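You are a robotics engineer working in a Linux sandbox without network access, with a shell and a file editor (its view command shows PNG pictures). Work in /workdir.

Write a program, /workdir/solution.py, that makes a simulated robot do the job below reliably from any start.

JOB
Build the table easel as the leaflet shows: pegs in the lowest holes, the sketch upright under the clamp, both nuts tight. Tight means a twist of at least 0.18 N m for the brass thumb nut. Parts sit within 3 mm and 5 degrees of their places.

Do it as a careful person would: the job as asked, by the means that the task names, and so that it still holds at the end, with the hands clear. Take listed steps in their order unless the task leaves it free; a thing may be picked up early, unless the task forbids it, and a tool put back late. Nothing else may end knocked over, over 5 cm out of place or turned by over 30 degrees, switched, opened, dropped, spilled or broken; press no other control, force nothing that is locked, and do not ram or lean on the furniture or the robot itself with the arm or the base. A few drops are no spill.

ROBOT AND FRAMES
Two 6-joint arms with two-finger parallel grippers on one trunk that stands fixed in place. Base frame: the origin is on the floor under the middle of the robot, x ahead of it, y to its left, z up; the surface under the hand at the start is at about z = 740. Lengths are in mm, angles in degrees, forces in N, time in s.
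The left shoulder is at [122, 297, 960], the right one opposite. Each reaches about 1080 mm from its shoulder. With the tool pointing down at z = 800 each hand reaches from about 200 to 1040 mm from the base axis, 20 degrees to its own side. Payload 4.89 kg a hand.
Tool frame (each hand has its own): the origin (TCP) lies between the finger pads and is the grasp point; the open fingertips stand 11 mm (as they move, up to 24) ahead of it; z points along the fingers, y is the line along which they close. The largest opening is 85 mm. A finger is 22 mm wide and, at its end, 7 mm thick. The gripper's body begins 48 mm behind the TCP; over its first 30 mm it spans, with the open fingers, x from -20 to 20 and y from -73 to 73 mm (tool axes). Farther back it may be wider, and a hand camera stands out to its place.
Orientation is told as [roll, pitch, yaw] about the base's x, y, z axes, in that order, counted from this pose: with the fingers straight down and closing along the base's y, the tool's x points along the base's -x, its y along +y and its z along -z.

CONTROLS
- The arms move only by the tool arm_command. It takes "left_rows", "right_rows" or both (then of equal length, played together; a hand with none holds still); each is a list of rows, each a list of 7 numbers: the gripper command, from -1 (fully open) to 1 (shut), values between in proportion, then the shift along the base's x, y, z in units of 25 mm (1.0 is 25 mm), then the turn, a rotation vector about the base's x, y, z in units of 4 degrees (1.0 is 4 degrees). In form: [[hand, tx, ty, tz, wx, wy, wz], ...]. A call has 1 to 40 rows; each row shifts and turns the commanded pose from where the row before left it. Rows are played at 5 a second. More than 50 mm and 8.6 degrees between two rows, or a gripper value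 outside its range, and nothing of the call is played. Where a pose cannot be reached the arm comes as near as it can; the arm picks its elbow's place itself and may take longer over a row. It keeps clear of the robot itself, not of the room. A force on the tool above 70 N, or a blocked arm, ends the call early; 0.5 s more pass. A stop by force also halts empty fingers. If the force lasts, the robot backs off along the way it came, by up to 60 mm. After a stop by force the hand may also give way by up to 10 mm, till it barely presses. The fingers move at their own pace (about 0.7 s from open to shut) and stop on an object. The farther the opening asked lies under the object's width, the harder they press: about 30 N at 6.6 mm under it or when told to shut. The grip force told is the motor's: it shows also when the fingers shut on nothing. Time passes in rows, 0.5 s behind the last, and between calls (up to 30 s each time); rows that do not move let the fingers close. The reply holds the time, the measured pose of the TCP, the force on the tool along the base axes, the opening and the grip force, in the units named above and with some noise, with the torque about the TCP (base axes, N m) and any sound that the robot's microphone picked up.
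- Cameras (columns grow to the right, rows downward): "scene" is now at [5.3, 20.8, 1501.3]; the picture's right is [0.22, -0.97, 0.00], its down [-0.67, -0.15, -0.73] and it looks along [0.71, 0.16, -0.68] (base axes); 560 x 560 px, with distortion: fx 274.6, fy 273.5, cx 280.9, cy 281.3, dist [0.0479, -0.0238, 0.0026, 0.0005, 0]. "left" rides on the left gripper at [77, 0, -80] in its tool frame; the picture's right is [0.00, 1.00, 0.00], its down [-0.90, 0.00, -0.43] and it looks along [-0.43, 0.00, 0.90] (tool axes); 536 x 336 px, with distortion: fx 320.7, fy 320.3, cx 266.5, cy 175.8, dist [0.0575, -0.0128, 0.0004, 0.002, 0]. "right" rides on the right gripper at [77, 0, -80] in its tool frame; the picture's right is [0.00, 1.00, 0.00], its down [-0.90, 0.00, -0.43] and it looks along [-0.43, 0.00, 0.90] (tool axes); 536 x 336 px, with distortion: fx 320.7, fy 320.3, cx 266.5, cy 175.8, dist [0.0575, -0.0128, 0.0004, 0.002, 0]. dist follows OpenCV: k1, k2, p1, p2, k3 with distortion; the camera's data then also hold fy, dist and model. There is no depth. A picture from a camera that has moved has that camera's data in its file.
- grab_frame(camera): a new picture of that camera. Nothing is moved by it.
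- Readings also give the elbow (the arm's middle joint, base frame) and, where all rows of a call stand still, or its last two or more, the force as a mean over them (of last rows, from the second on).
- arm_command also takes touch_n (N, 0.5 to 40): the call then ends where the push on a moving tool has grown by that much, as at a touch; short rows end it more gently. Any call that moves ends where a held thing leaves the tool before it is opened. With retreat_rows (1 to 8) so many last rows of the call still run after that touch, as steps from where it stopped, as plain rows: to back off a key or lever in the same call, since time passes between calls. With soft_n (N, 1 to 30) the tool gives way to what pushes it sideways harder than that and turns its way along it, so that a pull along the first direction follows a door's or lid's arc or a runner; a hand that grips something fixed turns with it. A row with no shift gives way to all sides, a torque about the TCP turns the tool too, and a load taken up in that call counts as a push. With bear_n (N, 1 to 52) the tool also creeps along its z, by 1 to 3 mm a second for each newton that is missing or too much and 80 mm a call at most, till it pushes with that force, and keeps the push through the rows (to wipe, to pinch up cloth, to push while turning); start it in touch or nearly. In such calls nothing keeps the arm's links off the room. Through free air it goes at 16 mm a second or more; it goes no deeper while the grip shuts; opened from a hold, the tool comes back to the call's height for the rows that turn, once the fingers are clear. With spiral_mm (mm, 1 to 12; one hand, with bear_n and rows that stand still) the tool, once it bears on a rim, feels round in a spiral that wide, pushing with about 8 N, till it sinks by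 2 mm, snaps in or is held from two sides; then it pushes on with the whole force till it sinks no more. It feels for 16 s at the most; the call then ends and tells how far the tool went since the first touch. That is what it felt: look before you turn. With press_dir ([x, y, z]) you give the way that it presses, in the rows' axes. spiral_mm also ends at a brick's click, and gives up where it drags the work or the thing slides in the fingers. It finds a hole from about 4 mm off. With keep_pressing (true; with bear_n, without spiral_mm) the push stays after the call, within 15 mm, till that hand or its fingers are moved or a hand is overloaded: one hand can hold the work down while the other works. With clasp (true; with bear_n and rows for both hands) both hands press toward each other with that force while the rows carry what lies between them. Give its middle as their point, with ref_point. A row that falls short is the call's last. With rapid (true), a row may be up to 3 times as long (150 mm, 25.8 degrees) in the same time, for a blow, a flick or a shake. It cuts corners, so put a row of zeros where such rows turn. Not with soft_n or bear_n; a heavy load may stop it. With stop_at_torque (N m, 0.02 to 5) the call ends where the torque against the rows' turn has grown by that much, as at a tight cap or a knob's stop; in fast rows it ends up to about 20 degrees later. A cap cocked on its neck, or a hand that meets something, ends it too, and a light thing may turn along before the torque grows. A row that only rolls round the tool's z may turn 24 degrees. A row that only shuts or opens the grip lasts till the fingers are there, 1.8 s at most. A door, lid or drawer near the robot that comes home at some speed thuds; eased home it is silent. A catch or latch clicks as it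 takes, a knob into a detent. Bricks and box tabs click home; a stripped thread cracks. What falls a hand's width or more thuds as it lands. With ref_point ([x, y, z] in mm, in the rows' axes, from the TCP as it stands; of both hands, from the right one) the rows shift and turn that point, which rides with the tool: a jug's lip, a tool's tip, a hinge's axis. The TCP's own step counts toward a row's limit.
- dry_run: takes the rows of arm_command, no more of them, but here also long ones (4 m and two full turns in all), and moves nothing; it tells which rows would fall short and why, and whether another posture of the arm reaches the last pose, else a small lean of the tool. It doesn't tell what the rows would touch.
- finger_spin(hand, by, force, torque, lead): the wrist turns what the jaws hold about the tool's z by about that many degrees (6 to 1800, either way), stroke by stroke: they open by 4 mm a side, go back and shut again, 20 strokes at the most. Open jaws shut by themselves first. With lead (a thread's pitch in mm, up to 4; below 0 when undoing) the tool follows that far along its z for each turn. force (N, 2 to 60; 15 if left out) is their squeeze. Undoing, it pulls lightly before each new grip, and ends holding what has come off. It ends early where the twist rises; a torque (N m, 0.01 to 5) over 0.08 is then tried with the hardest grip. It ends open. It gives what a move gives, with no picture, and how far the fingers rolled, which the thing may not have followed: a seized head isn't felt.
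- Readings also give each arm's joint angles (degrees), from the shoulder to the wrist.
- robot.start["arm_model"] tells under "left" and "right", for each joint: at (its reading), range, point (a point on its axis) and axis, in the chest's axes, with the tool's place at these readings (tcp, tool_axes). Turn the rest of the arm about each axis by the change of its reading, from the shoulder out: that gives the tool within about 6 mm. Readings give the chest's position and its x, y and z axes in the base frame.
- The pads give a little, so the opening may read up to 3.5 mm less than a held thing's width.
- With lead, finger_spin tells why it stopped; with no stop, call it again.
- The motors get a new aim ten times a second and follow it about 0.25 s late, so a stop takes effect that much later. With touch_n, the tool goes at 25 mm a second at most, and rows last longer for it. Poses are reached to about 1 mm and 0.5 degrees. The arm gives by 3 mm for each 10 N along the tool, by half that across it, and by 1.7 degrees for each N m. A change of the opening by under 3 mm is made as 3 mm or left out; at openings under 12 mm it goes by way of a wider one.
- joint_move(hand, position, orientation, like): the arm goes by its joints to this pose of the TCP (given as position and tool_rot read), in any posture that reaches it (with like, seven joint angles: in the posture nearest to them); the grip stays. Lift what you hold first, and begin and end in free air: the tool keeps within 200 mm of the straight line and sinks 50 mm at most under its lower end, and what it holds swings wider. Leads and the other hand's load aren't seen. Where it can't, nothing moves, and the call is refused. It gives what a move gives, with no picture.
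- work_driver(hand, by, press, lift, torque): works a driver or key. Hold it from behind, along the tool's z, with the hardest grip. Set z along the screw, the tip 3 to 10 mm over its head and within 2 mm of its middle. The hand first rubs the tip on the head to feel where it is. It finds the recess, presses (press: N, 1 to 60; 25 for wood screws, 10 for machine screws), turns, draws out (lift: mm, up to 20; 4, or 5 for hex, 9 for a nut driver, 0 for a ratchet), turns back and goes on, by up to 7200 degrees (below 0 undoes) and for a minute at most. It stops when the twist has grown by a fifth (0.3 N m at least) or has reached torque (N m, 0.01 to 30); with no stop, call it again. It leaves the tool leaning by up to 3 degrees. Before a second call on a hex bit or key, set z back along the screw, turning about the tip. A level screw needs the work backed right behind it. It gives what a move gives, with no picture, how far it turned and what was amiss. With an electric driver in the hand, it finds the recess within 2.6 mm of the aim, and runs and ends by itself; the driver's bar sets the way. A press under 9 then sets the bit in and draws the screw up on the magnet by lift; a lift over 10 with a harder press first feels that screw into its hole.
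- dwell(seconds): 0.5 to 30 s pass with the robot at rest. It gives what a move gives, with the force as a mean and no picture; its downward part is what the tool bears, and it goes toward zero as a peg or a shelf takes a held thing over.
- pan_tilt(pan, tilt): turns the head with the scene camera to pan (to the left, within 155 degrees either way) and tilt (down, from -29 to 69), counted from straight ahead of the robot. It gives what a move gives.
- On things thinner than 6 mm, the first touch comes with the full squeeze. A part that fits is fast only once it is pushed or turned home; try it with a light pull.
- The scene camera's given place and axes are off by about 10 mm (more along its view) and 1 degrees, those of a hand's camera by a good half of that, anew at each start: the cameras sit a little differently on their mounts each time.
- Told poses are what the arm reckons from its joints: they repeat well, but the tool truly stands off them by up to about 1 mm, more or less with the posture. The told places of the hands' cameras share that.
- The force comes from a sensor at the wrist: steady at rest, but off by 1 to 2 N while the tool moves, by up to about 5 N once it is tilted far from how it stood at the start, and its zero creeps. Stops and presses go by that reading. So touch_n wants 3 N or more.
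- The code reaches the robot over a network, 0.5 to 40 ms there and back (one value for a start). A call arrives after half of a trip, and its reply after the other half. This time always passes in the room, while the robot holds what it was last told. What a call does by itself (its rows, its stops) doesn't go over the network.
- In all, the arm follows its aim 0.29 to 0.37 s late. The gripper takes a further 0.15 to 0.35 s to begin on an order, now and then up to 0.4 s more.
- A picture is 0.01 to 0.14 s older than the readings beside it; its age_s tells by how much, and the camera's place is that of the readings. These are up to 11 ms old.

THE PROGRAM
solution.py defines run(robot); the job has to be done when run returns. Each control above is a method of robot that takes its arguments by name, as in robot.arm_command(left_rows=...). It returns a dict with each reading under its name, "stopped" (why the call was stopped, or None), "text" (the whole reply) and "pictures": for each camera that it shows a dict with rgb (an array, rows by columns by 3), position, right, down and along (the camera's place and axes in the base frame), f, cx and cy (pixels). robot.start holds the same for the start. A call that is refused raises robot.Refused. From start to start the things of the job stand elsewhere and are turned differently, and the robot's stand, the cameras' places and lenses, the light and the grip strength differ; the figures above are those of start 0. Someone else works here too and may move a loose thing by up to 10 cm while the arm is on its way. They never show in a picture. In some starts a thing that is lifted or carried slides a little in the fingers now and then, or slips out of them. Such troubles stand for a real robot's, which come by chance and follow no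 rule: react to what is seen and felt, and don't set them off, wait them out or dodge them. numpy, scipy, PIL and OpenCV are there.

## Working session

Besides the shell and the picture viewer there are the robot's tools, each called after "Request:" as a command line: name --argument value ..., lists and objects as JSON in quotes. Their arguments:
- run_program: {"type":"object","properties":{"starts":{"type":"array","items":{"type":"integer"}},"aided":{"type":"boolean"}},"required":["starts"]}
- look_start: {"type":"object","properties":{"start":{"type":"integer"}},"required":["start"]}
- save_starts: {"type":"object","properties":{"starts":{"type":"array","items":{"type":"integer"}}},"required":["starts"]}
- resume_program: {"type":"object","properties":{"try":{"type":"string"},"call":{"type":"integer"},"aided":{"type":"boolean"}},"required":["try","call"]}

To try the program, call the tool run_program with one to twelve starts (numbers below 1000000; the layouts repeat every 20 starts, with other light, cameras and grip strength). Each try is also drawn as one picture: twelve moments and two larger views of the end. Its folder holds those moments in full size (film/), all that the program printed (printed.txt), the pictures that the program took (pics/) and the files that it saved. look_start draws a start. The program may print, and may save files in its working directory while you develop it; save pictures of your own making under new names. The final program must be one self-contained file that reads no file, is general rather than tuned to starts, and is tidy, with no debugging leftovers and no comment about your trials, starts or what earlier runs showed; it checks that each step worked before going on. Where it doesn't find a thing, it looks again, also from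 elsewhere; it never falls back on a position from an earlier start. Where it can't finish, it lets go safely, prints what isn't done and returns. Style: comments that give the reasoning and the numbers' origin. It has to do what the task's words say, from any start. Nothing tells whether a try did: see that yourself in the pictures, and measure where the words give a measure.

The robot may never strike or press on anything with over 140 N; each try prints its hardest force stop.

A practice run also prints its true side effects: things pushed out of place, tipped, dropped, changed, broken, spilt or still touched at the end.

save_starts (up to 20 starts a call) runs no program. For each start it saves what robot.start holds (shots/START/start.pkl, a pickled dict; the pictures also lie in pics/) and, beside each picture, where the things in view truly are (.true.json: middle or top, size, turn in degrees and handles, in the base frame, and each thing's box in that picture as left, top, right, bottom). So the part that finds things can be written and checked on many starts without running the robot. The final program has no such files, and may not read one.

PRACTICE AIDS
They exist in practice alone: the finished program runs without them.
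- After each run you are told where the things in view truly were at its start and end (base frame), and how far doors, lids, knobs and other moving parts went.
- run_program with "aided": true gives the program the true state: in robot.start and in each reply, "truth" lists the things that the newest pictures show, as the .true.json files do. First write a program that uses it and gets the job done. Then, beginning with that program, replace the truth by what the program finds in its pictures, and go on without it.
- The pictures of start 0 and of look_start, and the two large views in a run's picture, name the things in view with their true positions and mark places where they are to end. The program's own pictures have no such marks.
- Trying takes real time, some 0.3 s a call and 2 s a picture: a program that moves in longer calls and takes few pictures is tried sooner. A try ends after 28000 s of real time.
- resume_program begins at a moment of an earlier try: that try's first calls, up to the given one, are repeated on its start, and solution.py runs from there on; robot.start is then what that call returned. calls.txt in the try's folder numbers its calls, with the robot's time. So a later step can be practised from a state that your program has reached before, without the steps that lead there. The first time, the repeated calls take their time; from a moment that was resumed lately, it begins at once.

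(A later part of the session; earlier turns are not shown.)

Request:
resume_program --try "057_start218" --call 284 --aided true

```text
start 218: the program crashed; ended at 464 s after 2 calls; force stops 0; side effects: ez clamp is still touched; picture: runs/065_start218/film.png
truly, at the start (base frame, mm): easel base middle [787.0, 67.0, 770.0], turned 5.0 degrees; canvas ledge middle [696.0, 429.0, 749.0], turned -97.0 degrees; sketched canvas middle [826.0, -137.0, 811.0], turned -80.0 degrees; canvas clamp middle [782.0, 408.0, 749.0], turned -88.0 degrees; top rail middle [850.0, 396.0, 746.0], turned -89.0 degrees; steel water cup middle [540.0, -180.0, 765.0], turned -5.0 degrees; easel upright middle [528.0, 339.0, 748.0], turned 1.0 degrees; ledge peg middle [571.0, 32.0, 764.0], turned 144.0 degrees; brass washer middle [672.0, -128.0, 769.0], turned -101.0 degrees; easel upright middle [593.0, 429.0, 748.0], turned 0.0 degrees; ledge peg middle [662.0, 272.0, 764.0], turned 9.0 degrees; brass washer middle [661.0, -182.0, 769.0], turned -101.0 degrees; brass thumb nut middle [643.0, -255.0, 767.0], turned -101.0 degrees; brass thumb nut middle [698.0, -265.0, 767.0], turned -101.0 degrees; small parts block middle [682.0, -201.0, 754.0], turned -101.0 degrees; canvas holder middle [826.0, -137.0, 755.0], turned -80.0 degrees
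truly, at the end (base frame, mm): easel base middle [595.0, 80.0, 770.0], turned -80.0 degrees; canvas ledge middle [623.0, 85.0, 846.0], turned -80.0 degrees; sketched canvas middle [625.0, 85.0, 913.0], turned -80.0 degrees; canvas clamp middle [648.0, 90.0, 976.0], turned -80.0 degrees; top rail middle [850.0, 396.0, 746.0], turned -89.0 degrees; steel water cup middle [540.0, -180.0, 765.0], turned -5.0 degrees; easel upright middle [630.0, 147.0, 888.0], turned -80.0 degrees; brass washer middle [672.0, -128.0, 769.0], turned -101.0 degrees; easel upright middle [651.0, 29.0, 888.0], turned -80.0 degrees; brass washer middle [661.0, -182.0, 769.0], turned -101.0 degrees; brass thumb nut middle [643.0, -255.0, 767.0], turned -101.0 degrees; brass thumb nut middle [698.0, -265.0, 767.0], turned -101.0 degrees; canvas holder middle [827.0, -137.0, 755.0], turned -80.0 degrees; small parts block middle [682.0, -201.0, 754.0], turned -101.0 degrees
Traceback (most recent call last):
  File "solution.py", line 10, in run
    show(robot,'284')
    ~~~~^^^^^^^^^^^^^
  File "solution.py", line 8, in show
    print(tag,'; '.join('%s %s %s'%(t['name'].split()[-1],t['centre'],t['tilt']) for t in T.values()),[r[k] for k in('left_position','left_tool_rot','left_contact_force','left_ft_torque','left_width')])
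                                                                                                       ~^^^
KeyError: 'left_position'
```

```bash
cd /workdir; cat > dev/probe_release.py <<'EOF'
import numpy as np
def show(robot,tag,r):
    T={}
    for cam in ('scene','left'):
        for t in robot.grab_frame(camera=cam)['truth']:
            if 'canvas' in t['name'] and 'holder' not in t['name']: T[t['name']]=t
    print(tag,'; '.join('%s %s %s'%(t['name'].split()[-1],t['centre'],t['tilt']) for t in T.values()),[r[k] for k in('left_position','left_tool_rot','left_contact_force','left_ft_torque','left_width')])
def run(robot):
    show(robot,'283',robot.start)
    a=np.radians(10.7); b=np.radians(9.8)
    z=np.array([np.sin(a)*np.cos(b),np.sin(a)*np.sin(b),np.cos(a)])/25
    for k in range(8):
        r=robot.arm_command(left_rows=[[1,*map(float,z*0.6),0,0,0]])
        show(robot,'up%d'%k,r)
EOF
cp dev/probe_release.py solution.py
```

```text
(no output)
```

Request:
resume_program --try "057_start218" --call 283 --aided true

```text
start 218: the program ran to its end; ended at 470 s after 26 calls; force stops 0; side effects: ez clamp is still touched; picture: runs/066_start218/film.png
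truly, at the start (base frame, mm): easel base middle [787.0, 67.0, 770.0], turned 5.0 degrees; canvas ledge middle [696.0, 429.0, 749.0], turned -97.0 degrees; sketched canvas middle [826.0, -137.0, 811.0], turned -80.0 degrees; canvas clamp middle [782.0, 408.0, 749.0], turned -88.0 degrees; top rail middle [850.0, 396.0, 746.0], turned -89.0 degrees; steel water cup middle [540.0, -180.0, 765.0], turned -5.0 degrees; easel upright middle [528.0, 339.0, 748.0], turned 1.0 degrees; ledge peg middle [571.0, 32.0, 764.0], turned 144.0 degrees; brass washer middle [672.0, -128.0, 769.0], turned -101.0 degrees; easel upright middle [593.0, 429.0, 748.0], turned 0.0 degrees; ledge peg middle [662.0, 272.0, 764.0], turned 9.0 degrees; brass washer middle [661.0, -182.0, 769.0], turned -101.0 degrees; brass thumb nut middle [643.0, -255.0, 767.0], turned -101.0 degrees; brass thumb nut middle [698.0, -265.0, 767.0], turned -101.0 degrees; small parts block middle [682.0, -201.0, 754.0], turned -101.0 degrees; canvas holder middle [826.0, -137.0, 755.0], turned -80.0 degrees
truly, at the end (base frame, mm): easel base middle [595.0, 80.0, 770.0], turned -80.0 degrees; canvas ledge middle [624.0, 85.0, 845.0], turned -80.0 degrees; sketched canvas middle [630.0, 86.0, 912.0], turned -80.0 degrees; canvas clamp middle [648.0, 90.0, 977.0], turned -80.0 degrees; top rail middle [850.0, 396.0, 746.0], turned -89.0 degrees; steel water cup middle [540.0, -180.0, 765.0], turned -5.0 degrees; easel upright middle [630.0, 147.0, 888.0], turned -80.0 degrees; brass washer middle [672.0, -128.0, 769.0], turned -101.0 degrees; easel upright middle [651.0, 29.0, 888.0], turned -80.0 degrees; brass washer middle [661.0, -182.0, 769.0], turned -101.0 degrees; brass thumb nut middle [643.0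, -255.0, 767.0], turned -101.0 degrees; brass thumb nut middle [698.0, -265.0, 767.0], turned -101.0 degrees; canvas holder middle [827.0, -137.0, 755.0], turned -80.0 degrees; small parts block middle [682.0, -201.0, 754.0], turned -101.0 degrees
283 ledge [624.0, 85.0, 845.0] 11; canvas [629.0, 86.0, 912.0] 11; clamp [648.0, 90.0, 976.0] 11 [[650.2, 90.9, 990.1], [-10.7, 0.2, -80.2], [0.6, -0.7, 9.5], [-0.06, 0.11, -0.03], 50.0]
up0 ledge [624.0, 85.0, 845.0] 11; canvas [629.0, 86.0, 912.0] 11; clamp [648.0, 90.0, 976.0] 11 [[650.5, 90.9, 990.1], [-10.7, 0.2, -80.2], [0.0, -0.6, 7.6], [-0.07, 0.09, -0.03], 50.0]
up1 ledge [624.0, 85.0, 845.0] 11; canvas [629.0, 86.0, 912.0] 11; clamp [648.0, 90.0, 976.0] 11 [[650.5, 90.9, 990.0], [-10.7, 0.2, -80.2], [0.2, -0.8, 7.7], [-0.03, 0.09, -0.02], 50.0]
up2 ledge [624.0, 85.0, 845.0] 11; canvas [629.0, 86.0, 912.0] 11; clamp [648.0, 90.0, 976.0] 11 [[650.7, 90.9, 990.1], [-10.7, 0.3, -80.2], [0.1, -0.5, 5.6], [-0.09, 0.07, -0.01], 50.0]
up3 ledge [624.0, 85.0, 845.0] 11; canvas [630.0, 86.0, 912.0] 11; clamp [648.0, 90.0, 976.0] 11 [[650.7, 90.9, 990.1], [-10.7, 0.3, -80.2], [0.2, -0.6, 5.9], [-0.06, 0.06, -0.01], 50.0]
up4 ledge [624.0, 85.0, 845.0] 11; canvas [630.0, 86.0, 912.0] 11; clamp [648.0, 90.0, 976.0] 11 [[650.9, 90.9, 990.0], [-10.7, 0.3, -80.2], [0.0, -0.4, 3.3], [-0.11, 0.02, -0.01], 50.0]
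up5 ledge [624.0, 85.0, 845.0] 11; canvas [630.0, 86.0, 912.0] 11; clamp [648.0, 90.0, 976.0] 11 [[650.9, 90.8, 990.2], [-10.6, 0.4, -80.2], [-0.2, -0.8, 1.5], [-0.01, -0.03, -0.03], 50.0]
up6 ledge [624.0, 85.0, 845.0] 10; canvas [630.0, 86.0, 912.0] 11; clamp [648.0, 90.0, 976.0] 11 [[650.9, 90.8, 990.2], [-10.6, 0.4, -80.2], [0.0, -0.5, 1.2], [-0.03, 0.0, -0.02], 50.0]
up7 ledge [624.0, 85.0, 845.0] 10; canvas [630.0, 86.0, 912.0] 11; clamp [648.0, 90.0, 977.0] 11 [[650.9, 90.9, 991.1], [-10.6, 0.6, -80.2], [-0.4, -0.5, 0.4], [0.09, -0.07, -0.02], 50.0]
```

```bash
cd /workdir; cat > dev/probe_release2.py <<'EOF'
import numpy as np
def show(robot,tag,r):
    T={}
    for cam in ('scene','left'):
        for t in robot.grab_frame(camera=cam)['truth']:
            if 'canvas' in t['name'] and 'holder' not in t['name']: T[t['name']]=t
    print(tag,'; '.join('%s %s %s'%(t['name'].split()[-1],t['centre'],t['tilt']) for t in T.values()),[r[k] for k in('left_position','left_tool_rot','left_contact_force','left_ft_torque','left_width')])
def run(robot):
    show(robot,'now',robot.start)
    print(robot.start['text'][-300:])
    for k in range(2):
        show(robot,'dwell',robot.dwell(seconds=1))
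EOF
cp dev/probe_release2.py solution.py
```

```text
(no output)
```

Request:
resume_program --try "057_start218" --call 284 --aided true

```text
start 218: the program ran to its end; ended at 467 s after 8 calls; force stops 0; side effects: ez clamp is still touched; picture: runs/067_start218/film.png
truly, at the start (base frame, mm): easel base middle [787.0, 67.0, 770.0], turned 5.0 degrees; canvas ledge middle [696.0, 429.0, 749.0], turned -97.0 degrees; sketched canvas middle [826.0, -137.0, 811.0], turned -80.0 degrees; canvas clamp middle [782.0, 408.0, 749.0], turned -88.0 degrees; top rail middle [850.0, 396.0, 746.0], turned -89.0 degrees; steel water cup middle [540.0, -180.0, 765.0], turned -5.0 degrees; easel upright middle [528.0, 339.0, 748.0], turned 1.0 degrees; ledge peg middle [571.0, 32.0, 764.0], turned 144.0 degrees; brass washer middle [672.0, -128.0, 769.0], turned -101.0 degrees; easel upright middle [593.0, 429.0, 748.0], turned 0.0 degrees; ledge peg middle [662.0, 272.0, 764.0], turned 9.0 degrees; brass washer middle [661.0, -182.0, 769.0], turned -101.0 degrees; brass thumb nut middle [643.0, -255.0, 767.0], turned -101.0 degrees; brass thumb nut middle [698.0, -265.0, 767.0], turned -101.0 degrees; small parts block middle [682.0, -201.0, 754.0], turned -101.0 degrees; canvas holder middle [826.0, -137.0, 755.0], turned -80.0 degrees
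truly, at the end (base frame, mm): easel base middle [595.0, 80.0, 770.0], turned -80.0 degrees; canvas ledge middle [624.0, 85.0, 845.0], turned -80.0 degrees; sketched canvas middle [626.0, 85.0, 913.0], turned -80.0 degrees; canvas clamp middle [648.0, 90.0, 976.0], turned -80.0 degrees; top rail middle [850.0, 396.0, 746.0], turned -89.0 degrees; steel water cup middle [540.0, -180.0, 765.0], turned -5.0 degrees; easel upright middle [630.0, 147.0, 888.0], turned -80.0 degrees; brass washer middle [672.0, -128.0, 769.0], turned -101.0 degrees; easel upright middle [651.0, 29.0, 888.0], turned -80.0 degrees; brass washer middle [661.0, -182.0, 769.0], turned -101.0 degrees; brass thumb nut middle [643.0, -255.0, 767.0], turned -101.0 degrees; brass thumb nut middle [698.0, -265.0, 767.0], turned -101.0 degrees; canvas holder middle [827.0, -137.0, 755.0], turned -80.0 degrees; small parts block middle [682.0, -201.0, 754.0], turned -101.0 degrees
now ledge [623.0, 85.0, 846.0] 9; canvas [625.0, 85.0, 913.0] 11; clamp [648.0, 90.0, 976.0] 11 [[650.4, 91.2, 989.8], [-10.8, 0.4, -80.1], [0.6, -1.1, 0.3], [0.2, 0.09, -0.03], 50.0]
2
right_joint angles: [-24.7, -13.8, 0.0, 99.4, 85.5, 90.0, -24.7]
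right_elbow: [-29.1, -371.0, 1373.0]
left joints allow a turn about the tool's z of: [110.0, -240.0]
chest position: [0.1, 0.1, 960.0]
chest axes: [[1.0, 0.0, -0.0001], [0.0, 1.0, 0.0], [0.0001, 0.0, 1.0]]
head pan, tilt: [8.0, 45.8]
dwell ledge [623.0, 85.0, 846.0] 9; canvas [625.0, 85.0, 913.0] 11; clamp [648.0, 90.0, 976.0] 11 [[650.4, 91.3, 989.8], [-10.7, 0.4, -80.2], [0.3, -0.8, 0.4], [0.18, 0.06, -0.03], 50.0]
dwell ledge [624.0, 85.0, 845.0] 9; canvas [626.0, 85.0, 913.0] 11; clamp [648.0, 90.0, 976.0] 11 [[650.4, 91.3, 989.8], [-10.7, 0.3, -80.2], [0.3, -1.1, 0.6], [0.22, 0.05, -0.04], 50.0]
```

```bash
cd /workdir; cat > dev/probe_release3.py <<'EOF'
import numpy as np
def show(robot,tag,r):
    T={}
    for t in robot.grab_frame(camera='scene')['truth']:
        if 'canvas' in t['name'] and 'holder' not in t['name']: T[t['name']]=t
    print(tag,'; '.join('%s %s %s'%(t['name'].split()[-1],t['centre'],t['tilt']) for t in T.values()),r['left_position'],r['left_contact_force'])
def run(robot):
    a=np.radians(10.7); b=np.radians(9.8)
    z=np.array([np.sin(a)*np.cos(b),np.sin(a)*np.sin(b),np.cos(a)])/25
    for k in range(8):
        r=robot.arm_command(left_rows=[[1,*map(float,z*3.8),0,0,0]])
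        show(robot,'up%d'%k,r)
        r=robot.arm_command(left_rows=[[1,*map(float,-z*3.8),0,0,0]])
        show(robot,'dn%d'%k,r)
EOF
cp dev/probe_release3.py solution.py; grep -h -A3 "take clamp" runs/047_start16[1-2]/log.txt | head -5; for f in runs/04[5-7]_start*/log.txt; do awk '/take canvas/{p=1} /take clamp/{p=2} /take rail/{p=0} p&&/result/{print FILENAME,p,$0}' $f; done | cut -c6-130
```

```text
 863.2 take clamp left merit -0.7 cost 0.0 opening 72
 868.6   arrived 1.80 0.14
 872.5   arrived 0.64 0.37
 872.5 sight clamp [-0.64 -0.25  0.98 -0.   -0.    0.04] 0.98
--
045_start149/log.txt 2  460.2   result [ 0.17 -0.79  1.04  0.42  0.03  0.05] 0.93 1 [0.93, 0.93, 0.33]
045_start149/log.txt 2  490.7   result [ 0.71 -0.85  0.98  0.43  0.23  0.03] 0.92 1 [0.92, 0.92, 0.35]
045_start149/log.txt 2  534.8   result [ 0.09 -0.92 -1.18  0.16  0.09  0.  ] 0.72 1 [0.72, 0.39, 0.39]
045_start149/log.txt 2  592.3   result [-0.76 -0.83 -1.04  0.24 -0.15  0.  ] 0.87 1 [0.87, 0.52, 0.51]
045_start149/log.txt 2  674.6   result [ 0.63  0.27 -0.46 -0.08 -0.41 -0.25] 0.86 1 [0.86, 0.86, 0.66]
045_start149/log.txt 1  723.2   result [-8.15  0.94 -0.55 -0.33 -0.3  -0.45] 0.85 4 [0.45, 0.85, 0.85, 0.85, 0.45, 0.44, 0.39
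045_start149/log.txt 1  756.0   result [ 0.01  0.81 -0.38 -0.21 -0.29 -0.38] 0.87 4 [0.47, 0.36, 0.37, 0.87, 0.87, 0.87, 0.44
045_start149/log.txt 1  764.9   result [ 0.04 -0.81 -1.78  0.09  0.11  0.87] 0.21 1 [0.21, 0.23, 0.32]
045_start149/log.txt 1  778.0   result [ 0.47 -0.85  1.04 -0.93  0.08  0.45] 0.27 6 [0.27, 0.26, 0.32]
045_start149/log.txt 1  974.7   result [-0.58 -1.54 -2.46  0.15  0.15 -0.16] 0.32 1 [0.32, 0.24, 0.29]
045_start149/log.txt 1  987.8   result [-0.01 -0.5   1.11 -0.77  0.01  0.93] 0.25 6 [0.25, 0.27, 0.34]
045_start149/log.txt 1 1184.2   result [-0.76 -1.27 -2.31  0.13  0.29  0.26] 0.26 1 [0.26, 0.23, 0.32]
045_start149/log.txt 1 1197.3   result [-0.   -1.02  0.81 -1.36 -0.25  0.03] 0.26 6 [0.26, 0.24, 0.34]
045_start149/log.txt 1 1386.1   result [-1.04 -2.4   0.73 -0.03  0.98  0.  ] 0.31 1 [0.31, 0.3, 0.39]
045_start149/log.txt 1 1399.2   result [-0.31 -1.32  1.46 -1.02 -0.33 -0.08] 0.23 6 [0.23, 0.24, 0.36]
045_start149/log.txt 1 1570.5   result [-0.72 -2.35  0.3  -0.05  1.31 -0.15] 0.34 1 [0.34, 0.29, 0.42]
045_start149/log.txt 1 1583.6   result [-0.14 -2.    1.78 -0.61 -0.15  0.25] 0.26 6 [0.26, 0.28, 0.32]
045_start149/log.txt 1 1741.3   result [-0.02 -0.87 -2.37  0.09 -0.02  1.36] 0.23 1 [0.23, 0.21, 0.28]
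045_start149/log.txt 1 1754.4   result [-0.   -0.67  0.91 -0.67  0.03  0.45] 0.27 6 [0.27, 0.27, 0.31]
045_start150/log.txt 2  470.7   result [-0.08 -0.66 -0.06  0.22 -0.05  0.02] 0.86 1 [0.86, 0.41, 0.36]
045_start150/log.txt 2  520.0   result [-0.02 -0.91  0.79  0.35  0.06 -0.  ] 0.95 1 [0.95, 0.95, 0.41]
045_start150/log.txt 2  562.1   result [-0.38  0.12 -1.23 -0.06 -0.08 -0.  ] 0.72 1 [0.72, 0.46, 0.46]
045_start150/log.txt 2  616.5   result [-0.83 -0.43 -1.14  0.35 -0.11 -0.  ] 0.81 1 [0.81, 0.52, 0.5]
045_start150/log.txt 2  671.5   result [-0.24 -0.31 -1.58 -0.1  -0.32  0.51] 0.82 1 [0.82, 0.82, 0.49]
045_start150/log.txt 1  720.4   result [ 0.58  0.73 -0.78 -0.35 -0.2  -0.14] 0.98 6 [0.41, 0.43, 0.84, 0.98, 0.98, 0.98, 0.98
045_start150/log.txt 2  767.5   result [-0.24  0.38 -0.31  0.08 -0.16 -0.54] 0.83 1 [0.83, 0.83, 0.42]
045_start151/log.txt 1  749.7   result [ 0.52 -0.28 -0.09  0.06  0.05 -0.07] 0.96 6 [0.51, 0.39, 0.42, 0.96, 0.96, 0.96, 0.96
045_start151/log.txt 2  797.4   result [ 0.21 -0.08 -1.28  0.04 -0.34 -0.09] 0.91 1 [0.91, 0.91, 0.91]
045_start152/log.txt 2  402.2   result [ 0.15 -0.84  0.65  0.22 -0.01 -0.04] 0.92 1 [0.92, 0.93, 0.36]
045_start152/log.txt 2  434.8   result [ 0.64 -0.81  1.15  0.18  0.14 -0.01] 0.89 1 [0.89, 0.4, 0.34]
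045_start152/log.txt 2  475.0   result [-0.15 -0.28 -1.44 -0.09 -0.09  0.  ] 0.83 1 [0.83, 0.45, 0.48]
045_start152/log.txt 2  532.5   result [ 0.44 -0.45 -1.06  0.02  0.09 -0.  ] 0.87 1 [0.87, 0.52, 0.52]
045_start153/log.txt 2  732.0   result [ 0.03 -0.53  0.74  0.43 -0.04 -0.  ] 0.94 1 [0.94, 0.94, 0.4]
045_start153/log.txt 2  779.6   result [ 0.99  0.47  0.46  0.09  0.19 -0.02] 0.90 1 [0.9, 0.34, 0.37]
045_start153/log.txt 2  828.2   result [-0.3   0.14 -0.83 -0.05 -0.09  0.  ] 0.80 1 [0.8, 0.45, 0.43]
045_start153/log.txt 2  884.9   result [-0.03  0.5  -0.16 -0.67 -0.03  0.  ] 0.80 1 [0.8, 0.83, 0.42]
045_start153/log.txt 2 1123.1   result [ 0.64 -0.19 -0.81  0.5  -0.13  0.08] 0.85 1 [0.85, 0.86, 0.55]
045_start153/log.txt 1 1172.9   result [-1.36 -0.48  0.09  0.42 -0.11  0.02] 0.97 6 [0.42, 0.36, 0.97, 0.97, 0.97, 0.97, 0.37
045_start153/log.txt 1 1182.8   result [ 0.   -0.73  3.08  0.28  0.49  0.16] 0.38 1 [0.38, 0.39, 0.3]
045_start153/log.txt 1 1194.2   result [ 1.91  0.28 -2.55 -2.02  0.    0.18] 0.29 5 [0.29, 0.25, 0.32]
045_start153/log.txt 1 1313.0   result [-0.88 -1.03 -1.98  0.12 -0.28 -0.16] 0.31 1 [0.31, 0.41, 0.44]
045_start153/log.txt 1 1324.4   result [ 1.39 -0.74 -1.52 -1.13  0.05  0.44] 0.21 5 [0.21, 0.24, 0.33]
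045_start153/log.txt 1 1424.4   result [-1.29 -0.8  10.97 -0.08 -1.75 -0.96] 0.53 1 [0.27, 0.4, 0.53]
045_start153/log.txt 1 1435.8   result [ 1.53 -0.11 -1.24 -0.35 -0.09  0.2 ] 0.24 5 [0.24, 0.25, 0.36]
045_start153/log.txt 1 1535.8   result [-1.26 -2.59  8.39 -0.07  0.38 -0.18] 0.50 1 [0.38, 0.5, 0.55]
045_start153/log.txt 1 1547.2   result [ 2.08 -0.25 -1.7  -1.62  0.12  0.39] 0.25 5 [0.25, 0.2, 0.34]
045_start153/log.txt 1 1687.3   result [-1.07 -0.65 11.06  0.01 -1.52 -0.29] 0.47 1 [0.26, 0.2, 0.47]
045_start153/log.txt 1 1698.7   result [ 2.04 -0.26 -1.57 -0.98  0.37  1.3 ] 0.24 5 [0.24, 0.23, 0.36]
045_start153/log.txt 1 1816.6   result [-0.42 -0.9   7.06  0.03 -0.07 -0.06] 0.45 1 [0.35, 0.45, 0.5]
045_start153/log.txt 1 1828.0   result [ 1.77 -0.56 -1.44 -0.85  0.16  0.77] 0.26 5 [0.26, 0.24, 0.31]
045_start154/log.txt 2  396.0   result [ 0.05 -1.41  0.91  0.48 -0.07  0.04] 0.92 1 [0.92, 0.92, 0.33]
045_start154/log.txt 2  427.8   result [ 0.37 -1.96 -0.2   0.18 -0.17 -0.  ] 0.90 1 [0.9, 0.39, 0.36]
045_start154/log.txt 2  481.3   result [-0.33  0.67 -1.47 -0.08 -0.39  0.  ] 0.85 1 [0.85, 0.35, 0.37]
045_start154/log.txt 2  540.7   result [ 0.02 -0.56 -0.86  0.17 -0.1  -0.  ] 0.89 1 [0.89, 0.59, 0.47]
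045_start154/log.txt 2  598.3   result [ 0.44 -0.57 -0.4  -0.08 -0.51  0.19] 0.85 1 [0.75, 0.85, 0.63]
045_start154/log.txt 1  650.3   result [-0.93  1.09 -0.61 -0.35  0.18  0.06] 0.94 6 [0.49, 0.47, 0.94, 0.94, 0.94, 0.94, 0.45
045_start154/log.txt 1  654.1   result [-0.83  0.53  7.44 -0.17 -0.16  0.04] 0.68 1 [0.38, 0.4, 0.68]
045_start154/log.txt 1  654.1   result [-0.6   0.06 -2.04  0.02 -0.04 -0.21] 0.31 1 [0.31, 0.32, 0.48]
045_start154/log.txt 1  668.1   result [ 0.63  0.52 -3.42 -4.64 -0.   -0.18] 0.27 6 [0.27, 0.28, 0.38]
045_start154/log.txt 1  861.8   result [-0.87  0.    8.26 -0.08  0.15 -0.24] 0.62 1 [0.25, 0.32, 0.62]
045_start154/log.txt 1  861.8   result [-0.79  0.09  8.32 -0.15  0.12 -0.21] 0.66 1 [0.24, 0.3, 0.66]
045_start154/log.txt 1  873.3   result [-0.19 -1.1  -1.07 -0.08  0.21 -0.12] 0.39 1 [0.39, 0.3, 0.57]
045_start154/log.txt 1  887.1   result [ 1.57 -0.88 -2.45 -4.93  0.2   0.32] 0.29 6 [0.29, 0.32, 0.41]
045_start154/log.txt 1 1080.9   result [-0.93  0.52  8.32 -0.09  0.11  0.01] 0.66 1 [0.29, 0.28, 0.66]
045_start154/log.txt 1 1080.9   result [-0.87  0.58  7.93 -0.06 -0.18 -0.06] 0.68 1 [0.29, 0.34, 0.68]
045_start154/log.txt 1 1092.8   result [-0.95  0.33  7.79 -0.07 -0.16 -0.13] 0.59 1 [0.3, 0.35, 0.59]
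045_start154/log.txt 1 1106.7   result [ 1.36  0.42 -2.72 -4.18  0.34  0.74] 0.30 6 [0.3, 0.3, 0.37]
045_start154/log.txt 1 1301.8   result [-0.76  0.15  7.73 -0.2  -0.43  0.02] 0.66 1 [0.26, 0.35, 0.66]
045_start154/log.txt 1 1301.8   result [-0.71  0.21  7.55 -0.17 -0.56 -0.01] 0.66 1 [0.28, 0.28, 0.66]
045_start154/log.txt 1 1313.6   result [-1.1  -0.64  8.11  0.   -0.24 -0.01] 0.58 1 [0.34, 0.39, 0.58]
045_start154/log.txt 1 1327.5   result [ 1.79  0.26 -2.9  -4.23  0.55  1.23] 0.30 6 [0.3, 0.3, 0.37]
045_start154/log.txt 1 1526.2   result [ 0.67 -0.23  6.75 -0.11 -0.12 -0.15] 0.54 1 [0.24, 0.18, 0.54]
045_start154/log.txt 1 1540.1   result [ 0.95  0.73 -2.68 -3.64  0.04 -0.35] 0.28 6 [0.28, 0.31, 0.37]
045_start154/log.txt 1 1733.7   result [-0.71 -0.11  7.72 -0.06 -0.52 -0.31] 0.68 1 [0.24, 0.26, 0.68]
045_start154/log.txt 1 1733.7   result [-0.8  -0.02  7.79 -0.08 -0.39 -0.26] 0.70 1 [0.38, 0.39, 0.7]
045_start154/log.txt 1 1745.6   result [-0.77 -0.14  8.2  -0.02 -0.12  0.66] 0.52 1 [0.31, 0.33, 0.52]
045_start154/log.txt 1 1759.4   result [ 1.62  0.72 -2.72 -4.72  0.19 -0.01] 0.31 6 [0.31, 0.29, 0.39]
045_start155/log.txt 1  752.8   result [-0.32  0.63 -0.54 -0.24 -0.03 -0.25] 0.91 4 [0.51, 0.44, 0.36, 0.91, 0.91, 0.91, 0.46
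045_start155/log.txt 2  801.7   result [-0.32 -0.33 -1.38 -0.06 -0.42 -0.18] 0.95 1 [0.95, 0.55, 0.94]
045_start156/log.txt 2  558.6   result [-1.16 -0.16  0.87 -0.01 -0.88  0.04] 0.35 1 [0.35, 0.31, 0.22]
045_start156/log.txt 2  571.0   result [ 1.07 -0.91  0.59  0.91  0.76 -0.22] 0.48 6 [0.48, 0.48, 0.34]
045_start156/log.txt 2  599.9   result [ 0.2  -0.51  0.09  0.12  0.11  0.03] 0.90 1 [0.9, 0.44, 0.38]
045_start156/log.txt 2  639.4   result [ 0.34  0.66 -0.66 -0.16  0.1  -0.  ] 0.83 1 [0.83, 0.48, 0.42]
045_start156/log.txt 2  693.6   result [-0.54  1.12 -1.61 -0.08 -0.04 -0.  ] 0.13 1 [0.13, 0.13, 0.12]
045_start156/log.txt 2  717.0   result [ 0.52 -1.17 -2.58 -0.01 -0.02  0.  ] 0.23 6 [0.23, 0.25, 0.2]
045_start156/log.txt 2 1240.4   result [ 0.08  1.28  0.21 -0.16 -0.01 -0.  ] 0.11 1 [0.11, 0.16, 0.13]
045_start156/log.txt 2 1256.1   result [-1.66  1.47 -1.57 -0.09 -0.15 -0.  ] 0.19 6 [0.19, 0.24, 0.21]
045_start157/log.txt 2  700.5   result [-0.16 -0.82  0.74  0.38 -0.12 -0.01] 0.88 1 [0.88, 0.38, 0.34]
045_start157/log.txt 2  738.9   result [ 1.12  2.37 -0.1  -1.12 -0.21 -0.14] 0.79 1 [0.79, 0.81, 0.79]
045_start157/log.txt 2  786.3   result [-0.17  0.08 -1.58  0.03 -0.24 -0.  ] 0.81 1 [0.81, 0.41, 0.42]
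045_start157/log.txt 2 1151.1   result [-0.49  0.49 -0.35 -0.49 -0.09 -0.  ] 0.80 1 [0.8, 0.55, 0.37]
045_start157/log.txt 2 1213.1   result [-0.3  -0.08 -0.5   0.07  0.02 -0.21] 0.83 1 [0.83, 0.84, 0.52]
045_start157/log.txt 1 1261.5   result [-1.28  0.99 -0.62  0.02  0.19  0.08] 0.95 6 [0.45, 0.39, 0.59, 0.95, 0.95, 0.95, 0.35
045_start157/log.txt 2 1360.6   result [ 0.17 -0.26 -1.83  0.03  0.21 -0.01] 0.93 1 [0.93, 0.93, 0.93]
045_start158/log.txt 2  402.8   result [-0.15 -0.73  0.67  0.43 -0.04  0.01] 0.91 1 [0.91, 0.92, 0.34]
045_start158/log.txt 2  437.7   result [ 0.48 -0.88  0.59  0.38  0.19  0.  ] 0.89 1 [0.89, 0.89, 0.34]
045_start158/log.txt 2  482.6   result [-0.31 -0.11 -0.88  0.12 -0.16  0.  ] 0.69 1 [0.69, 0.4, 0.37]
045_start158/log.txt 2  541.7   result [-0.94 -0.39 -0.59  0.56 -0.17  0.  ] 0.85 1 [0.85, 0.52, 0.49]
045_start158/log.txt 2  603.4   result [-0.47 -0.89 -0.57  0.11 -0.25 -0.04] 0.86 1 [0.86, 0.89, 0.67]
045_start158/log.txt 1  654.6   result [ 0.72  0.66 -0.66 -0.41 -0.28 -0.18] 0.94 6 [0.45, 0.45, 0.4, 0.94, 0.94, 0.94, 0.43,
045_start158/log.txt 2  705.7   result [ 0.72 -0.23 -0.91 -0.11 -0.08 -0.08] 0.81 1 [0.81, 0.84, 0.65]
047_start161/log.txt 1  863.2   result [-0.51  1.   -0.72 -0.13  0.12 -0.01] 0.95 5 [0.39, 0.35, 0.95, 0.95, 0.95, 0.95, 0.39
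047_start161/log.txt 2  916.6   result [-1.96 -0.54 -1.34 -0.07 -0.18  0.26] 0.95 1 [0.95, 0.95, 0.68]
047_start162/log.txt 2  438.7   result [ 0.03 -0.74  0.56  0.37  0.06  0.01] 0.93 1 [0.93, 0.93, 0.39]
047_start162/log.txt 2  472.9   result [ 0.48 -0.2   1.32  0.45  0.21  0.  ] 0.92 1 [0.92, 0.92, 0.38]
047_start162/log.txt 2  522.3   result [-0.24  0.08 -0.74  0.04 -0.09 -0.  ] 0.78 1 [0.78, 0.47, 0.43]
047_start162/log.txt 2  578.2   result [-0.62 -0.13 -0.62 -0.23 -0.23 -0.  ] 0.80 1 [0.8, 0.49, 0.42]
047_start162/log.txt 2  660.7   result [ 0.73 -1.35 -1.52  0.31  0.11  0.4 ] 0.94 1 [0.94, 0.94, 0.94]
047_start162/log.txt 1  708.1   result [-2.3   0.5  -0.8  -0.28 -0.13  0.06] 0.91 6 [0.37, 0.37, 0.91, 0.91, 0.91, 0.91, 0.35
047_start162/log.txt 1  744.2   result [-0.3   0.63 -0.72 -0.19 -0.04 -0.15] 0.93 6 [0.37, 0.4, 0.93, 0.93, 0.93, 0.93, 0.48,
047_start162/log.txt 2  815.8   result [ 0.19  0.52 -1.86 -0.35 -0.17 -0.18] 0.81 1 [0.81, 0.41, 0.38]
047_start163/log.txt 2  357.9   result [-0.08 -0.83  0.9   0.48 -0.06  0.04] 0.93 1 [0.93, 0.36, 0.35]
047_start163/log.txt 2  399.3   result [ 0.3  -0.28  1.06  0.5   0.02  0.  ] 0.85 1 [0.85, 0.38, 0.31]
047_start163/log.txt 2  446.3   result [-0.2   0.42 -0.69  0.22 -0.7  -0.  ] 0.80 1 [0.8, 0.43, 0.36]
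047_start163/log.txt 2  505.7   result [-0.49 -0.54 -0.93  0.69 -0.14  0.  ] 0.78 1 [0.78, 0.56, 0.45]
047_start163/log.txt 2  566.8   result [ 0.26 -0.75 -0.45 -0.13 -0.39  0.13] 0.77 1 [0.77, 0.38, 0.46]
047_start163/log.txt 1  616.1   result [-1.05  0.65 -0.25  0.17 -0.13 -0.19] 0.91 6 [0.43, 0.43, 0.91, 0.91, 0.91, 0.91, 0.44
047_start163/log.txt 2  706.9   result [-0.    0.2  -1.38 -0.01  0.09  0.16] 0.90 1 [0.9, 0.9, 0.9]
047_start164/log.txt 2  403.2   result [-0.19 -1.22  0.54  0.63 -0.05 -0.03] 0.91 1 [0.91, 0.91, 0.34]
047_start164/log.txt 2  436.6   result [-0.05 -0.6   1.69  0.63  0.1  -0.03] 0.93 1 [0.93, 0.93, 0.37]
047_start164/log.txt 2  479.0   result [ 0.39  0.48 -1.76 -0.06 -0.1  -0.  ] 0.74 1 [0.74, 0.34, 0.38]
047_start164/log.txt 2  564.3   result [-0.74  0.28 -1.78 -0.18 -0.04  0.  ] 0.76 1 [0.76, 0.45, 0.41]
047_start164/log.txt 2  625.2   result [ 0.15 -1.34 -0.58  0.22 -0.43  0.16] 0.84 1 [0.84, 0.84, 0.54]
047_start164/log.txt 1  668.5   result [-15.76   1.17  -0.96  -0.71  -0.25  -0.4 ] 0.91 4 [0.91, 0.89, 0.89, 0.35, 0.41, 0.43
047_start164/log.txt 1  697.4   result [ 0.79  0.84 -0.83 -0.49 -0.14 -0.25] 0.92 4 [0.49, 0.48, 0.34, 0.93, 0.92, 0.92, 0.92
047_start164/log.txt 2  785.3   result [ 2.4  -0.1  -1.23 -0.02 -0.15  0.28] 0.79 1 [0.79, 0.61, 0.6]
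047_start165/log.txt 1  686.7   result [-0.39  0.36 -0.25 -0.27 -0.31 -0.29] 0.91 4 [0.39, 0.39, 0.9, 0.9, 0.91, 0.91, 0.43, 
047_start165/log.txt 2  729.8   result [ 0.02  0.18 -0.   -0.19  0.44 -0.51] 0.87 1 [0.87, 0.89, 0.54]
047_start166/log.txt 1  785.2   result [ 0.93  0.93 -0.58 -0.14 -0.3  -0.19] 0.93 6 [0.41, 0.39, 0.37, 0.93, 0.93, 0.93, 0.94
047_start166/log.txt 2  833.1   result [ 0.18 -1.06 -1.19  0.34 -0.33  0.09] 0.96 1 [0.96, 0.57, 0.47]
047_start167/log.txt 1 1035.2   result [-0.28  0.25 -0.16  0.29  0.12 -0.18] 0.96 6 [0.46, 0.43, 0.38, 0.96, 0.96, 0.96, 0.42
047_start167/log.txt 2 1079.7   result [ 0.71  0.18 -1.28  0.21 -0.42 -0.04] 0.90 1 [0.9, 0.74, 0.49]
047_start168/log.txt 2  395.5   result [ 0.2  -0.69  1.    0.35  0.15  0.  ] 0.94 1 [0.94, 0.39, 0.36]
047_start168/log.txt 2  425.6   result [-0.01 -0.39  0.86  0.04  0.11 -0.  ] 0.90 1 [0.9, 0.37, 0.34]
047_start168/log.txt 2  464.8   result [ 0.2   0.13 -0.59 -0.09  0.06 -0.  ] 0.70 1 [0.7, 0.78, 0.37]
047_start168/log.txt 2  529.1   result [-0.22 -0.85 -0.85  0.12 -0.25  0.  ] 0.81 1 [0.81, 0.46, 0.43]
047_start168/log.txt 2  613.9   result [-0.3  -0.   -0.29  0.71 -0.21  0.44] 0.80 1 [0.8, 0.33, 0.43]
047_start168/log.txt 1  661.4   result [ 0.77  0.17 -0.66 -0.07  0.2  -0.03] 0.96 6 [0.36, 0.38, 0.75, 0.96, 0.96, 0.96, 0.96
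047_start168/log.txt 2  734.0   result [-0.71 -0.3  -1.   -0.09 -0.04 -0.27] 0.80 1 [0.8, 0.52, 0.39]
```

Request:
resume_program --try "057_start218" --call 283 --aided true

```text
start 218: the program ran to its end; ended at 476 s after 32 calls; force stops 0; side effects: ez clamp is still touched; picture: runs/068_start218/film.png
truly, at the start (base frame, mm): easel base middle [787.0, 67.0, 770.0], turned 5.0 degrees; canvas ledge middle [696.0, 429.0, 749.0], turned -97.0 degrees; sketched canvas middle [826.0, -137.0, 811.0], turned -80.0 degrees; canvas clamp middle [782.0, 408.0, 749.0], turned -88.0 degrees; top rail middle [850.0, 396.0, 746.0], turned -89.0 degrees; steel water cup middle [540.0, -180.0, 765.0], turned -5.0 degrees; easel upright middle [528.0, 339.0, 748.0], turned 1.0 degrees; ledge peg middle [571.0, 32.0, 764.0], turned 144.0 degrees; brass washer middle [672.0, -128.0, 769.0], turned -101.0 degrees; easel upright middle [593.0, 429.0, 748.0], turned 0.0 degrees; ledge peg middle [662.0, 272.0, 764.0], turned 9.0 degrees; brass washer middle [661.0, -182.0, 769.0], turned -101.0 degrees; brass thumb nut middle [643.0, -255.0, 767.0], turned -101.0 degrees; brass thumb nut middle [698.0, -265.0, 767.0], turned -101.0 degrees; small parts block middle [682.0, -201.0, 754.0], turned -101.0 degrees; canvas holder middle [826.0, -137.0, 755.0], turned -80.0 degrees
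truly, at the end (base frame, mm): easel base middle [595.0, 80.0, 770.0], turned -80.0 degrees; canvas ledge middle [624.0, 85.0, 845.0], turned -80.0 degrees; sketched canvas middle [629.0, 86.0, 912.0], turned -80.0 degrees; canvas clamp middle [648.0, 90.0, 976.0], turned -80.0 degrees; top rail middle [850.0, 396.0, 746.0], turned -89.0 degrees; steel water cup middle [540.0, -180.0, 765.0], turned -5.0 degrees; easel upright middle [630.0, 147.0, 888.0], turned -80.0 degrees; brass washer middle [672.0, -128.0, 769.0], turned -101.0 degrees; easel upright middle [651.0, 29.0, 888.0], turned -80.0 degrees; brass washer middle [661.0, -182.0, 769.0], turned -101.0 degrees; brass thumb nut middle [643.0, -255.0, 767.0], turned -101.0 degrees; brass thumb nut middle [698.0, -265.0, 767.0], turned -101.0 degrees; canvas holder middle [827.0, -137.0, 755.0], turned -80.0 degrees; small parts block middle [682.0, -201.0, 754.0], turned -101.0 degrees
up0 ledge [624.0, 85.0, 845.0] 11; canvas [629.0, 86.0, 912.0] 11; clamp [648.0, 90.0, 976.0] 11 [650.3, 90.8, 990.3] [0.3, -0.6, 1.8]
dn0 ledge [624.0, 85.0, 845.0] 11; canvas [629.0, 86.0, 912.0] 11; clamp [648.0, 90.0, 976.0] 11 [650.6, 90.8, 990.0] [-0.2, -0.2, 8.6]
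up1 ledge [624.0, 85.0, 845.0] 11; canvas [630.0, 86.0, 912.0] 11; clamp [648.0, 90.0, 976.0] 11 [650.7, 90.7, 990.3] [-0.1, -0.3, 1.6]
dn1 ledge [624.0, 85.0, 845.0] 10; canvas [629.0, 86.0, 912.0] 11; clamp [648.0, 90.0, 976.0] 11 [650.2, 90.6, 990.1] [0.9, -0.3, 8.9]
up2 ledge [624.0, 85.0, 845.0] 10; canvas [629.0, 86.0, 912.0] 11; clamp [648.0, 90.0, 976.0] 11 [650.2, 90.5, 990.3] [0.3, -0.6, 1.6]
dn2 ledge [624.0, 85.0, 845.0] 11; canvas [629.0, 86.0, 912.0] 11; clamp [648.0, 90.0, 976.0] 11 [650.5, 90.6, 990.0] [0.7, 0.0, 8.9]
up3 ledge [624.0, 85.0, 845.0] 11; canvas [629.0, 86.0, 912.0] 11; clamp [648.0, 90.0, 976.0] 11 [650.6, 90.5, 990.3] [0.3, -0.6, 1.5]
dn3 ledge [624.0, 85.0, 845.0] 10; canvas [629.0, 86.0, 912.0] 11; clamp [648.0, 90.0, 976.0] 11 [650.1, 91.1, 990.1] [0.8, -1.1, 9.7]
up4 ledge [624.0, 85.0, 845.0] 11; canvas [629.0, 86.0, 912.0] 11; clamp [648.0, 90.0, 976.0] 11 [650.5, 90.8, 990.2] [-0.2, -0.4, 1.7]
dn4 ledge [624.0, 85.0, 845.0] 10; canvas [629.0, 86.0, 912.0] 11; clamp [648.0, 90.0, 976.0] 11 [650.1, 90.7, 990.0] [0.9, -0.1, 8.3]
up5 ledge [624.0, 85.0, 845.0] 10; canvas [629.0, 86.0, 912.0] 11; clamp [648.0, 90.0, 976.0] 11 [650.1, 90.6, 990.2] [0.2, -0.6, 1.4]
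dn5 ledge [624.0, 85.0, 845.0] 11; canvas [629.0, 86.0, 912.0] 11; clamp [648.0, 90.0, 976.0] 11 [650.4, 90.6, 990.0] [-0.3, 0.4, 9.0]
up6 ledge [624.0, 85.0, 845.0] 11; canvas [629.0, 86.0, 912.0] 11; clamp [648.0, 90.0, 976.0] 11 [650.5, 90.5, 990.2] [0.1, -0.1, 1.3]
dn6 ledge [624.0, 85.0, 845.0] 11; canvas [629.0, 86.0, 912.0] 11; clamp [648.0, 90.0, 976.0] 11 [650.1, 90.9, 990.0] [-0.1, -0.5, 9.2]
up7 ledge [624.0, 85.0, 845.0] 11; canvas [629.0, 86.0, 912.0] 11; clamp [648.0, 90.0, 976.0] 11 [650.5, 90.7, 990.2] [-0.1, -0.7, 1.7]
dn7 ledge [624.0, 85.0, 845.0] 11; canvas [629.0, 86.0, 912.0] 11; clamp [648.0, 90.0, 976.0] 11 [650.7, 90.7, 990.0] [-0.3, 0.0, 8.9]
```

```bash
cd /workdir/dev; cp final_054.py ../solution.py; cat p6_room.py; cat ed.py; sed -n '/^def fit/,$p' p4_fit.py
```

```text
# ---------------------------------------------------------------------------
# What stands where, and ways for an arm between those things.
# ---------------------------------------------------------------------------
class Thing:
    def __init__(self, kind, pose, shape=None):
        self.kind, self.pose = kind, pose
        self.shape = shape or SHAPES[kind]
        self.held = None        # its pose in the tool frame while it is carried
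        self.place = None       # its pose in the base's frame once it is built in
        self.turned = 0         # of a nut: how far it is screwed on, in degrees

    def solids(self):
        return placed(self.shape, self.pose)

    def hull(self):
        """Points on its solids' edges, in its own frame, at most 15 mm apart."""
        points = []
        for pose, half in self.shape.solids:
            grid = [np.linspace(-h, h, 2 + int(h / 7.5)) for h in half]
            cloud = np.array(list(itertools.product(*grid)))
            points.append(apply(pose, cloud[(np.abs(cloud) > half - 1e-6).sum(1) >= 2]))
        return np.vstack(points)

    def outline(self):
        return np.vstack([corners(*solid) for solid in self.solids()])

    def middle(self):
        return (self.outline().min(0) + self.outline().max(0)) / 2

    def footprint(self, border=0):
        centre, size, angle = cv2.minAreaRect(self.outline()[:, :2].astype(np.float32))
        return centre, (size[0] + 2 * border, size[1] + 2 * border), angle


class Obstacles:
    """Boxes, balls and the table top, for measuring how near an arm comes to them."""

    def __init__(self, solids, balls, table):
        solids = solids + [(shift(0, 0, table - 100), np.array([2000.0, 2000.0, 100.0]))]
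        back = np.array([inv(pose) for pose, _ in solids])
        self.axes, self.origins = back[:, :3, :3].reshape(-1, 3).T, back[:, :3, 3].ravel()
        self.half = np.ravel([half for _, half in solids])
        self.balls = np.reshape(balls, (-1, 4))

    def gaps(self, balls):
        out = (np.abs(balls[:, :3] @ self.axes + self.origins) - self.half).reshape(len(balls), -1, 3)
        to_boxes = np.sqrt((np.maximum(out, 0) ** 2).sum(2).min(1))
        to_balls = (cdist(balls[:, :3], self.balls[:, :3]) - self.balls[:, 3]).min(1, initial=np.inf)
        return np.minimum(to_boxes, to_balls) - balls[:, 3]


def detour(arm, start, goal, free):
    """The poses of a winding way, or None. From both ends, trees of free steps of the joints
    grow towards random postures and towards each other, until they meet."""
    ends = [arm.posture(T)[0] for T in (start, goal)]
    trees, chance = [[[q]] for q in ends], np.random.default_rng(0)
    levers = np.array([16, 16, 10, 5, 5, 5])    # the most that a degree of each joint moves the hand, in mm

    def grow(tree, target):
        way = min(tree, key=lambda way: np.abs(way[-1] - target) @ levers)
        for q in np.linspace(way[-1], target, 2 + int(np.abs(way[-1] - target) @ levers / 32)):
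            if not free(arm.tool_at(q)):
                break
            way = way + [q]
            tree.append(way)
        return way

    for first in (0, 1) * 200:
        one = grow(trees[first], chance.uniform(np.min(ends, 0) - 40, np.max(ends, 0) + 40))
        two = grow(trees[1 - first], one[-1])
        if np.allclose(one[-1], two[-1]):
            return [arm.tool_at(q) for q in (two + one[::-1] if first else one + two[::-1])] + [goal]
    return None


class Room:
    def __init__(self, robot):
        self.arms = [Arm(robot, "left"), Arm(robot, "right")]
        self.table = 740.0      # as the task tells it, until the cameras have measured it
        self.top = None         # the table top's outline
        self.things = []

    def other(self, arm):
        return self.arms[arm is self.arms[0]]

    def solids(self, but=()):
        """The boxes of all things; those in a hand are first moved to where it is now."""
        for arm in self.arms:
            if arm.load:
                arm.load.pose = arm.pose @ arm.load.held
        return [s for t in self.things if t not in but for s in t.solids()]

    def obstacles(self, arm, but=(), other_at=None):
        """All that is in an arm's way, with the other arm where it is, or at the given poses."""
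        other, balls = self.other(arm), []
        for pose in other_at or [other.pose]:
            posture = other.posture(pose)
            if posture:     # with 6 mm for the doubt in the arms' model
                balls += [b + [0, 0, 0, 6] for b in other.balls(pose, other.width, posture[1]) if b[3] > 7.5]
        return Obstacles(self.solids([arm.load, *but]), balls, self.table)

    def clearances(self, arm, poses, obstacles, width=None, load=None, close=False):
        """Yields the clearance at each pose; -inf where the arm cannot follow.
        load: points that ride along, in the tool frame. close: the fingertips are meant to
        come near and their place is well known, so their clearance counts four times."""
        last = None
        for T in poses:
            posture = arm.posture(T)
            # Grips are planned 2 degrees farther from the stops than ways, which must still
            # reach them when the load sits a little off. A jump of 60 degrees between
            # neighbouring poses means a way across a stop.
            if posture is None or not arm.allows(posture[0], 3 if close else 1) \
                    or (last is not None and np.abs(posture[0] - last).max() > 60):
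                yield -np.inf
                return
            last = posture[0]
            # Empty fingers take up to 1.5 s, or 300 mm of the way, to come to a new opening.
            settled = arm.load is None and np.linalg.norm((T - arm.aim)[:3, 3]) > 300
            balls = arm.balls(T, max(arm.opening, 0 if settled else arm.width) if width is None else width, posture[1])
            if load is not None:
                balls = np.vstack([balls, np.c_[apply(T, load), np.zeros(len(load))]])
            yield (obstacles.gaps(balls) * np.where(close & (balls[:, 3] < 9), 4, 1)).min()

    def room_along(self, *way, enough=-np.inf, **options):
        """The least of the clearances, or the first that is not enough."""
        least = np.inf
        for room in self.clearances(*way, **options):
            least = min(least, room)
            if least < enough:
                break
        return least

    def route(self, arm, goal, start=None):
        """Poses that lead to the goal clear of everything: straight if that is free, else
        lifted, else by way of the open air in front of the arm's shoulder, else by a detour."""
        start = arm.aim if start is None else start
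        obstacles = self.obstacles(arm)
        load = None if arm.load is None else apply(arm.load.held, arm.load.hull())
        ends = [self.room_along(arm, [T], obstacles, load=load) for T in (start, goal)]
        if ends[1] <= 0:
            return None
        if ends[0] == -np.inf:      # screwing or backing off may leave a joint at its stop
            nearby = (moved(start @ rz(roll), (-back, 0, 0)) for back in (0, 12, 25, 40) for roll in (0, -8, 8))
            clear = next((T for T in nearby if self.room_along(arm, [T], obstacles, load=load) > 0), None)
            poses = None if clear is None else self.route(arm, goal, clear)
            return poses and between(start, clear) + poses

        def raised(T):
            return [T, T @ shift(0, 0, -70)] + [moved(T, (0, 0, dz)) for dz in (60, 130, 210, 300)
                                                if T[2, 3] + dz < self.table + 520]

        hubs = [None]
        for x, y, z in ((520, 250, 400), (520, 0, 420), (480, 380, 250), (650, 250, 480), (400, 200, 300)):
            for T in (start, goal, DOWN):
                hubs.append(T.copy())
                hubs[-1][:3, 3] = x, arm.sign * y, self.table + z
        ways = [[T for T in (start, a, hub, b, goal) if T is not None]
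                for a in raised(start) for b in raised(goal) for hub in hubs]
        ways.sort(key=lambda w: np.linalg.norm(np.diff([T[:3, 3] for T in w], axis=0), axis=1).sum() + 150 * len(w))
        legs = {}

        def need(T, margin, gain):
            """25 mm is kept in the open. At an end and straight above it, nearly what the end
            itself has will do; any way aside has to gain room as it goes."""
            return min(margin, *(room - 2 + gain * np.hypot(*(T - end)[:2, 3])
                                 for end, room in zip((start, goal), ends)))

        def leg(A, B, *rule):
            key = A.tobytes(), B.tobytes(), rule
            if key not in legs:
                legs[key] = [] if np.allclose(A, B) else None
                for spin in (0, 1, -1) if legs[key] is None else ():
                    poses = [A] + between(A, B, 20, 6, spin)
                    if all(room >= need(T, *rule)
                           for T, room in zip(poses, self.clearances(arm, poses, obstacles, load=load))):
                        legs[key] = between(A, B, 40, 8, spin)
                        break
            return legs[key]

        for rule in ((25, 0.25), (10, 0.05)):
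            log("  route", rule) if rule[0] < 25 else 0  #DEV
            for way in ways:
                poses = []
                for A, B in zip(way, way[1:]):
                    part = leg(A, B, *rule)
                    if part is None:
                        break
                    poses += part + part[-1:]       # a row's rest keeps the corner from being cut
                else:
                    return poses or [goal]
        log("  route detour")  #DEV
        # The trunk reaches to x = 200, and the hand keeps well ahead of it.
        return detour(arm, start, goal,
                      lambda T: T[0, 3] > 350 and self.room_along(arm, [T], obstacles, load=load) >= need(T, 20, 0.1))

    def guard_allows(self, arm, poses, busy):
        """Whether the robot's own guard, which keeps the arms wider apart than their shapes
        need, lets one arm go through the poses and then the other through the busy ones."""
        other = self.other(arm)
        poses = [moved(poses[0], (0, 150 * arm.sign, 150))] + poses
        reply = arm.robot.dry_run(**{arm.side + "_rows": arm.rows(poses + poses[-1:] * len(busy)),
                                     other.side + "_rows": other.rows([other.aim] * len(poses) + busy)})
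        log("  guard", reply["text"][:150])  #DEV
        return not any(key.endswith("would fall short") for key in reply)

    def travel(self, arm, goal):
        poses = self.route(arm, goal)
        if poses is None:
            raise Trouble("no free way for the %s arm" % arm.side)
        stopped = arm.play(poses)
        if stopped:
            raise Trouble("the %s arm stopped on its way: %s" % (arm.side, stopped))
        # A stop or a press leaves the robot's own aim unknown by some mm. In free air the
        # pose shows it again, to the 1 mm and 0.5 degrees within which poses are reached.
        off, askew = gap(arm.aim, arm.pose)
        log("  arrived", off, askew)  #DEV
        if off > 1.2 or askew > 0.5:
            arm.aim = arm.pose
def sub(f,old,new):
    s=open(f).read(); assert s.count(old)==1,(f,old,s.count(old)); open(f,'w').write(s.replace(old,new))
def between(f,a,b,new):
    s=open(f).read(); i=s.index(a); j=s.index(b,i) if b else len(s); open(f,'w').write(s[:i]+new+s[j:])
```

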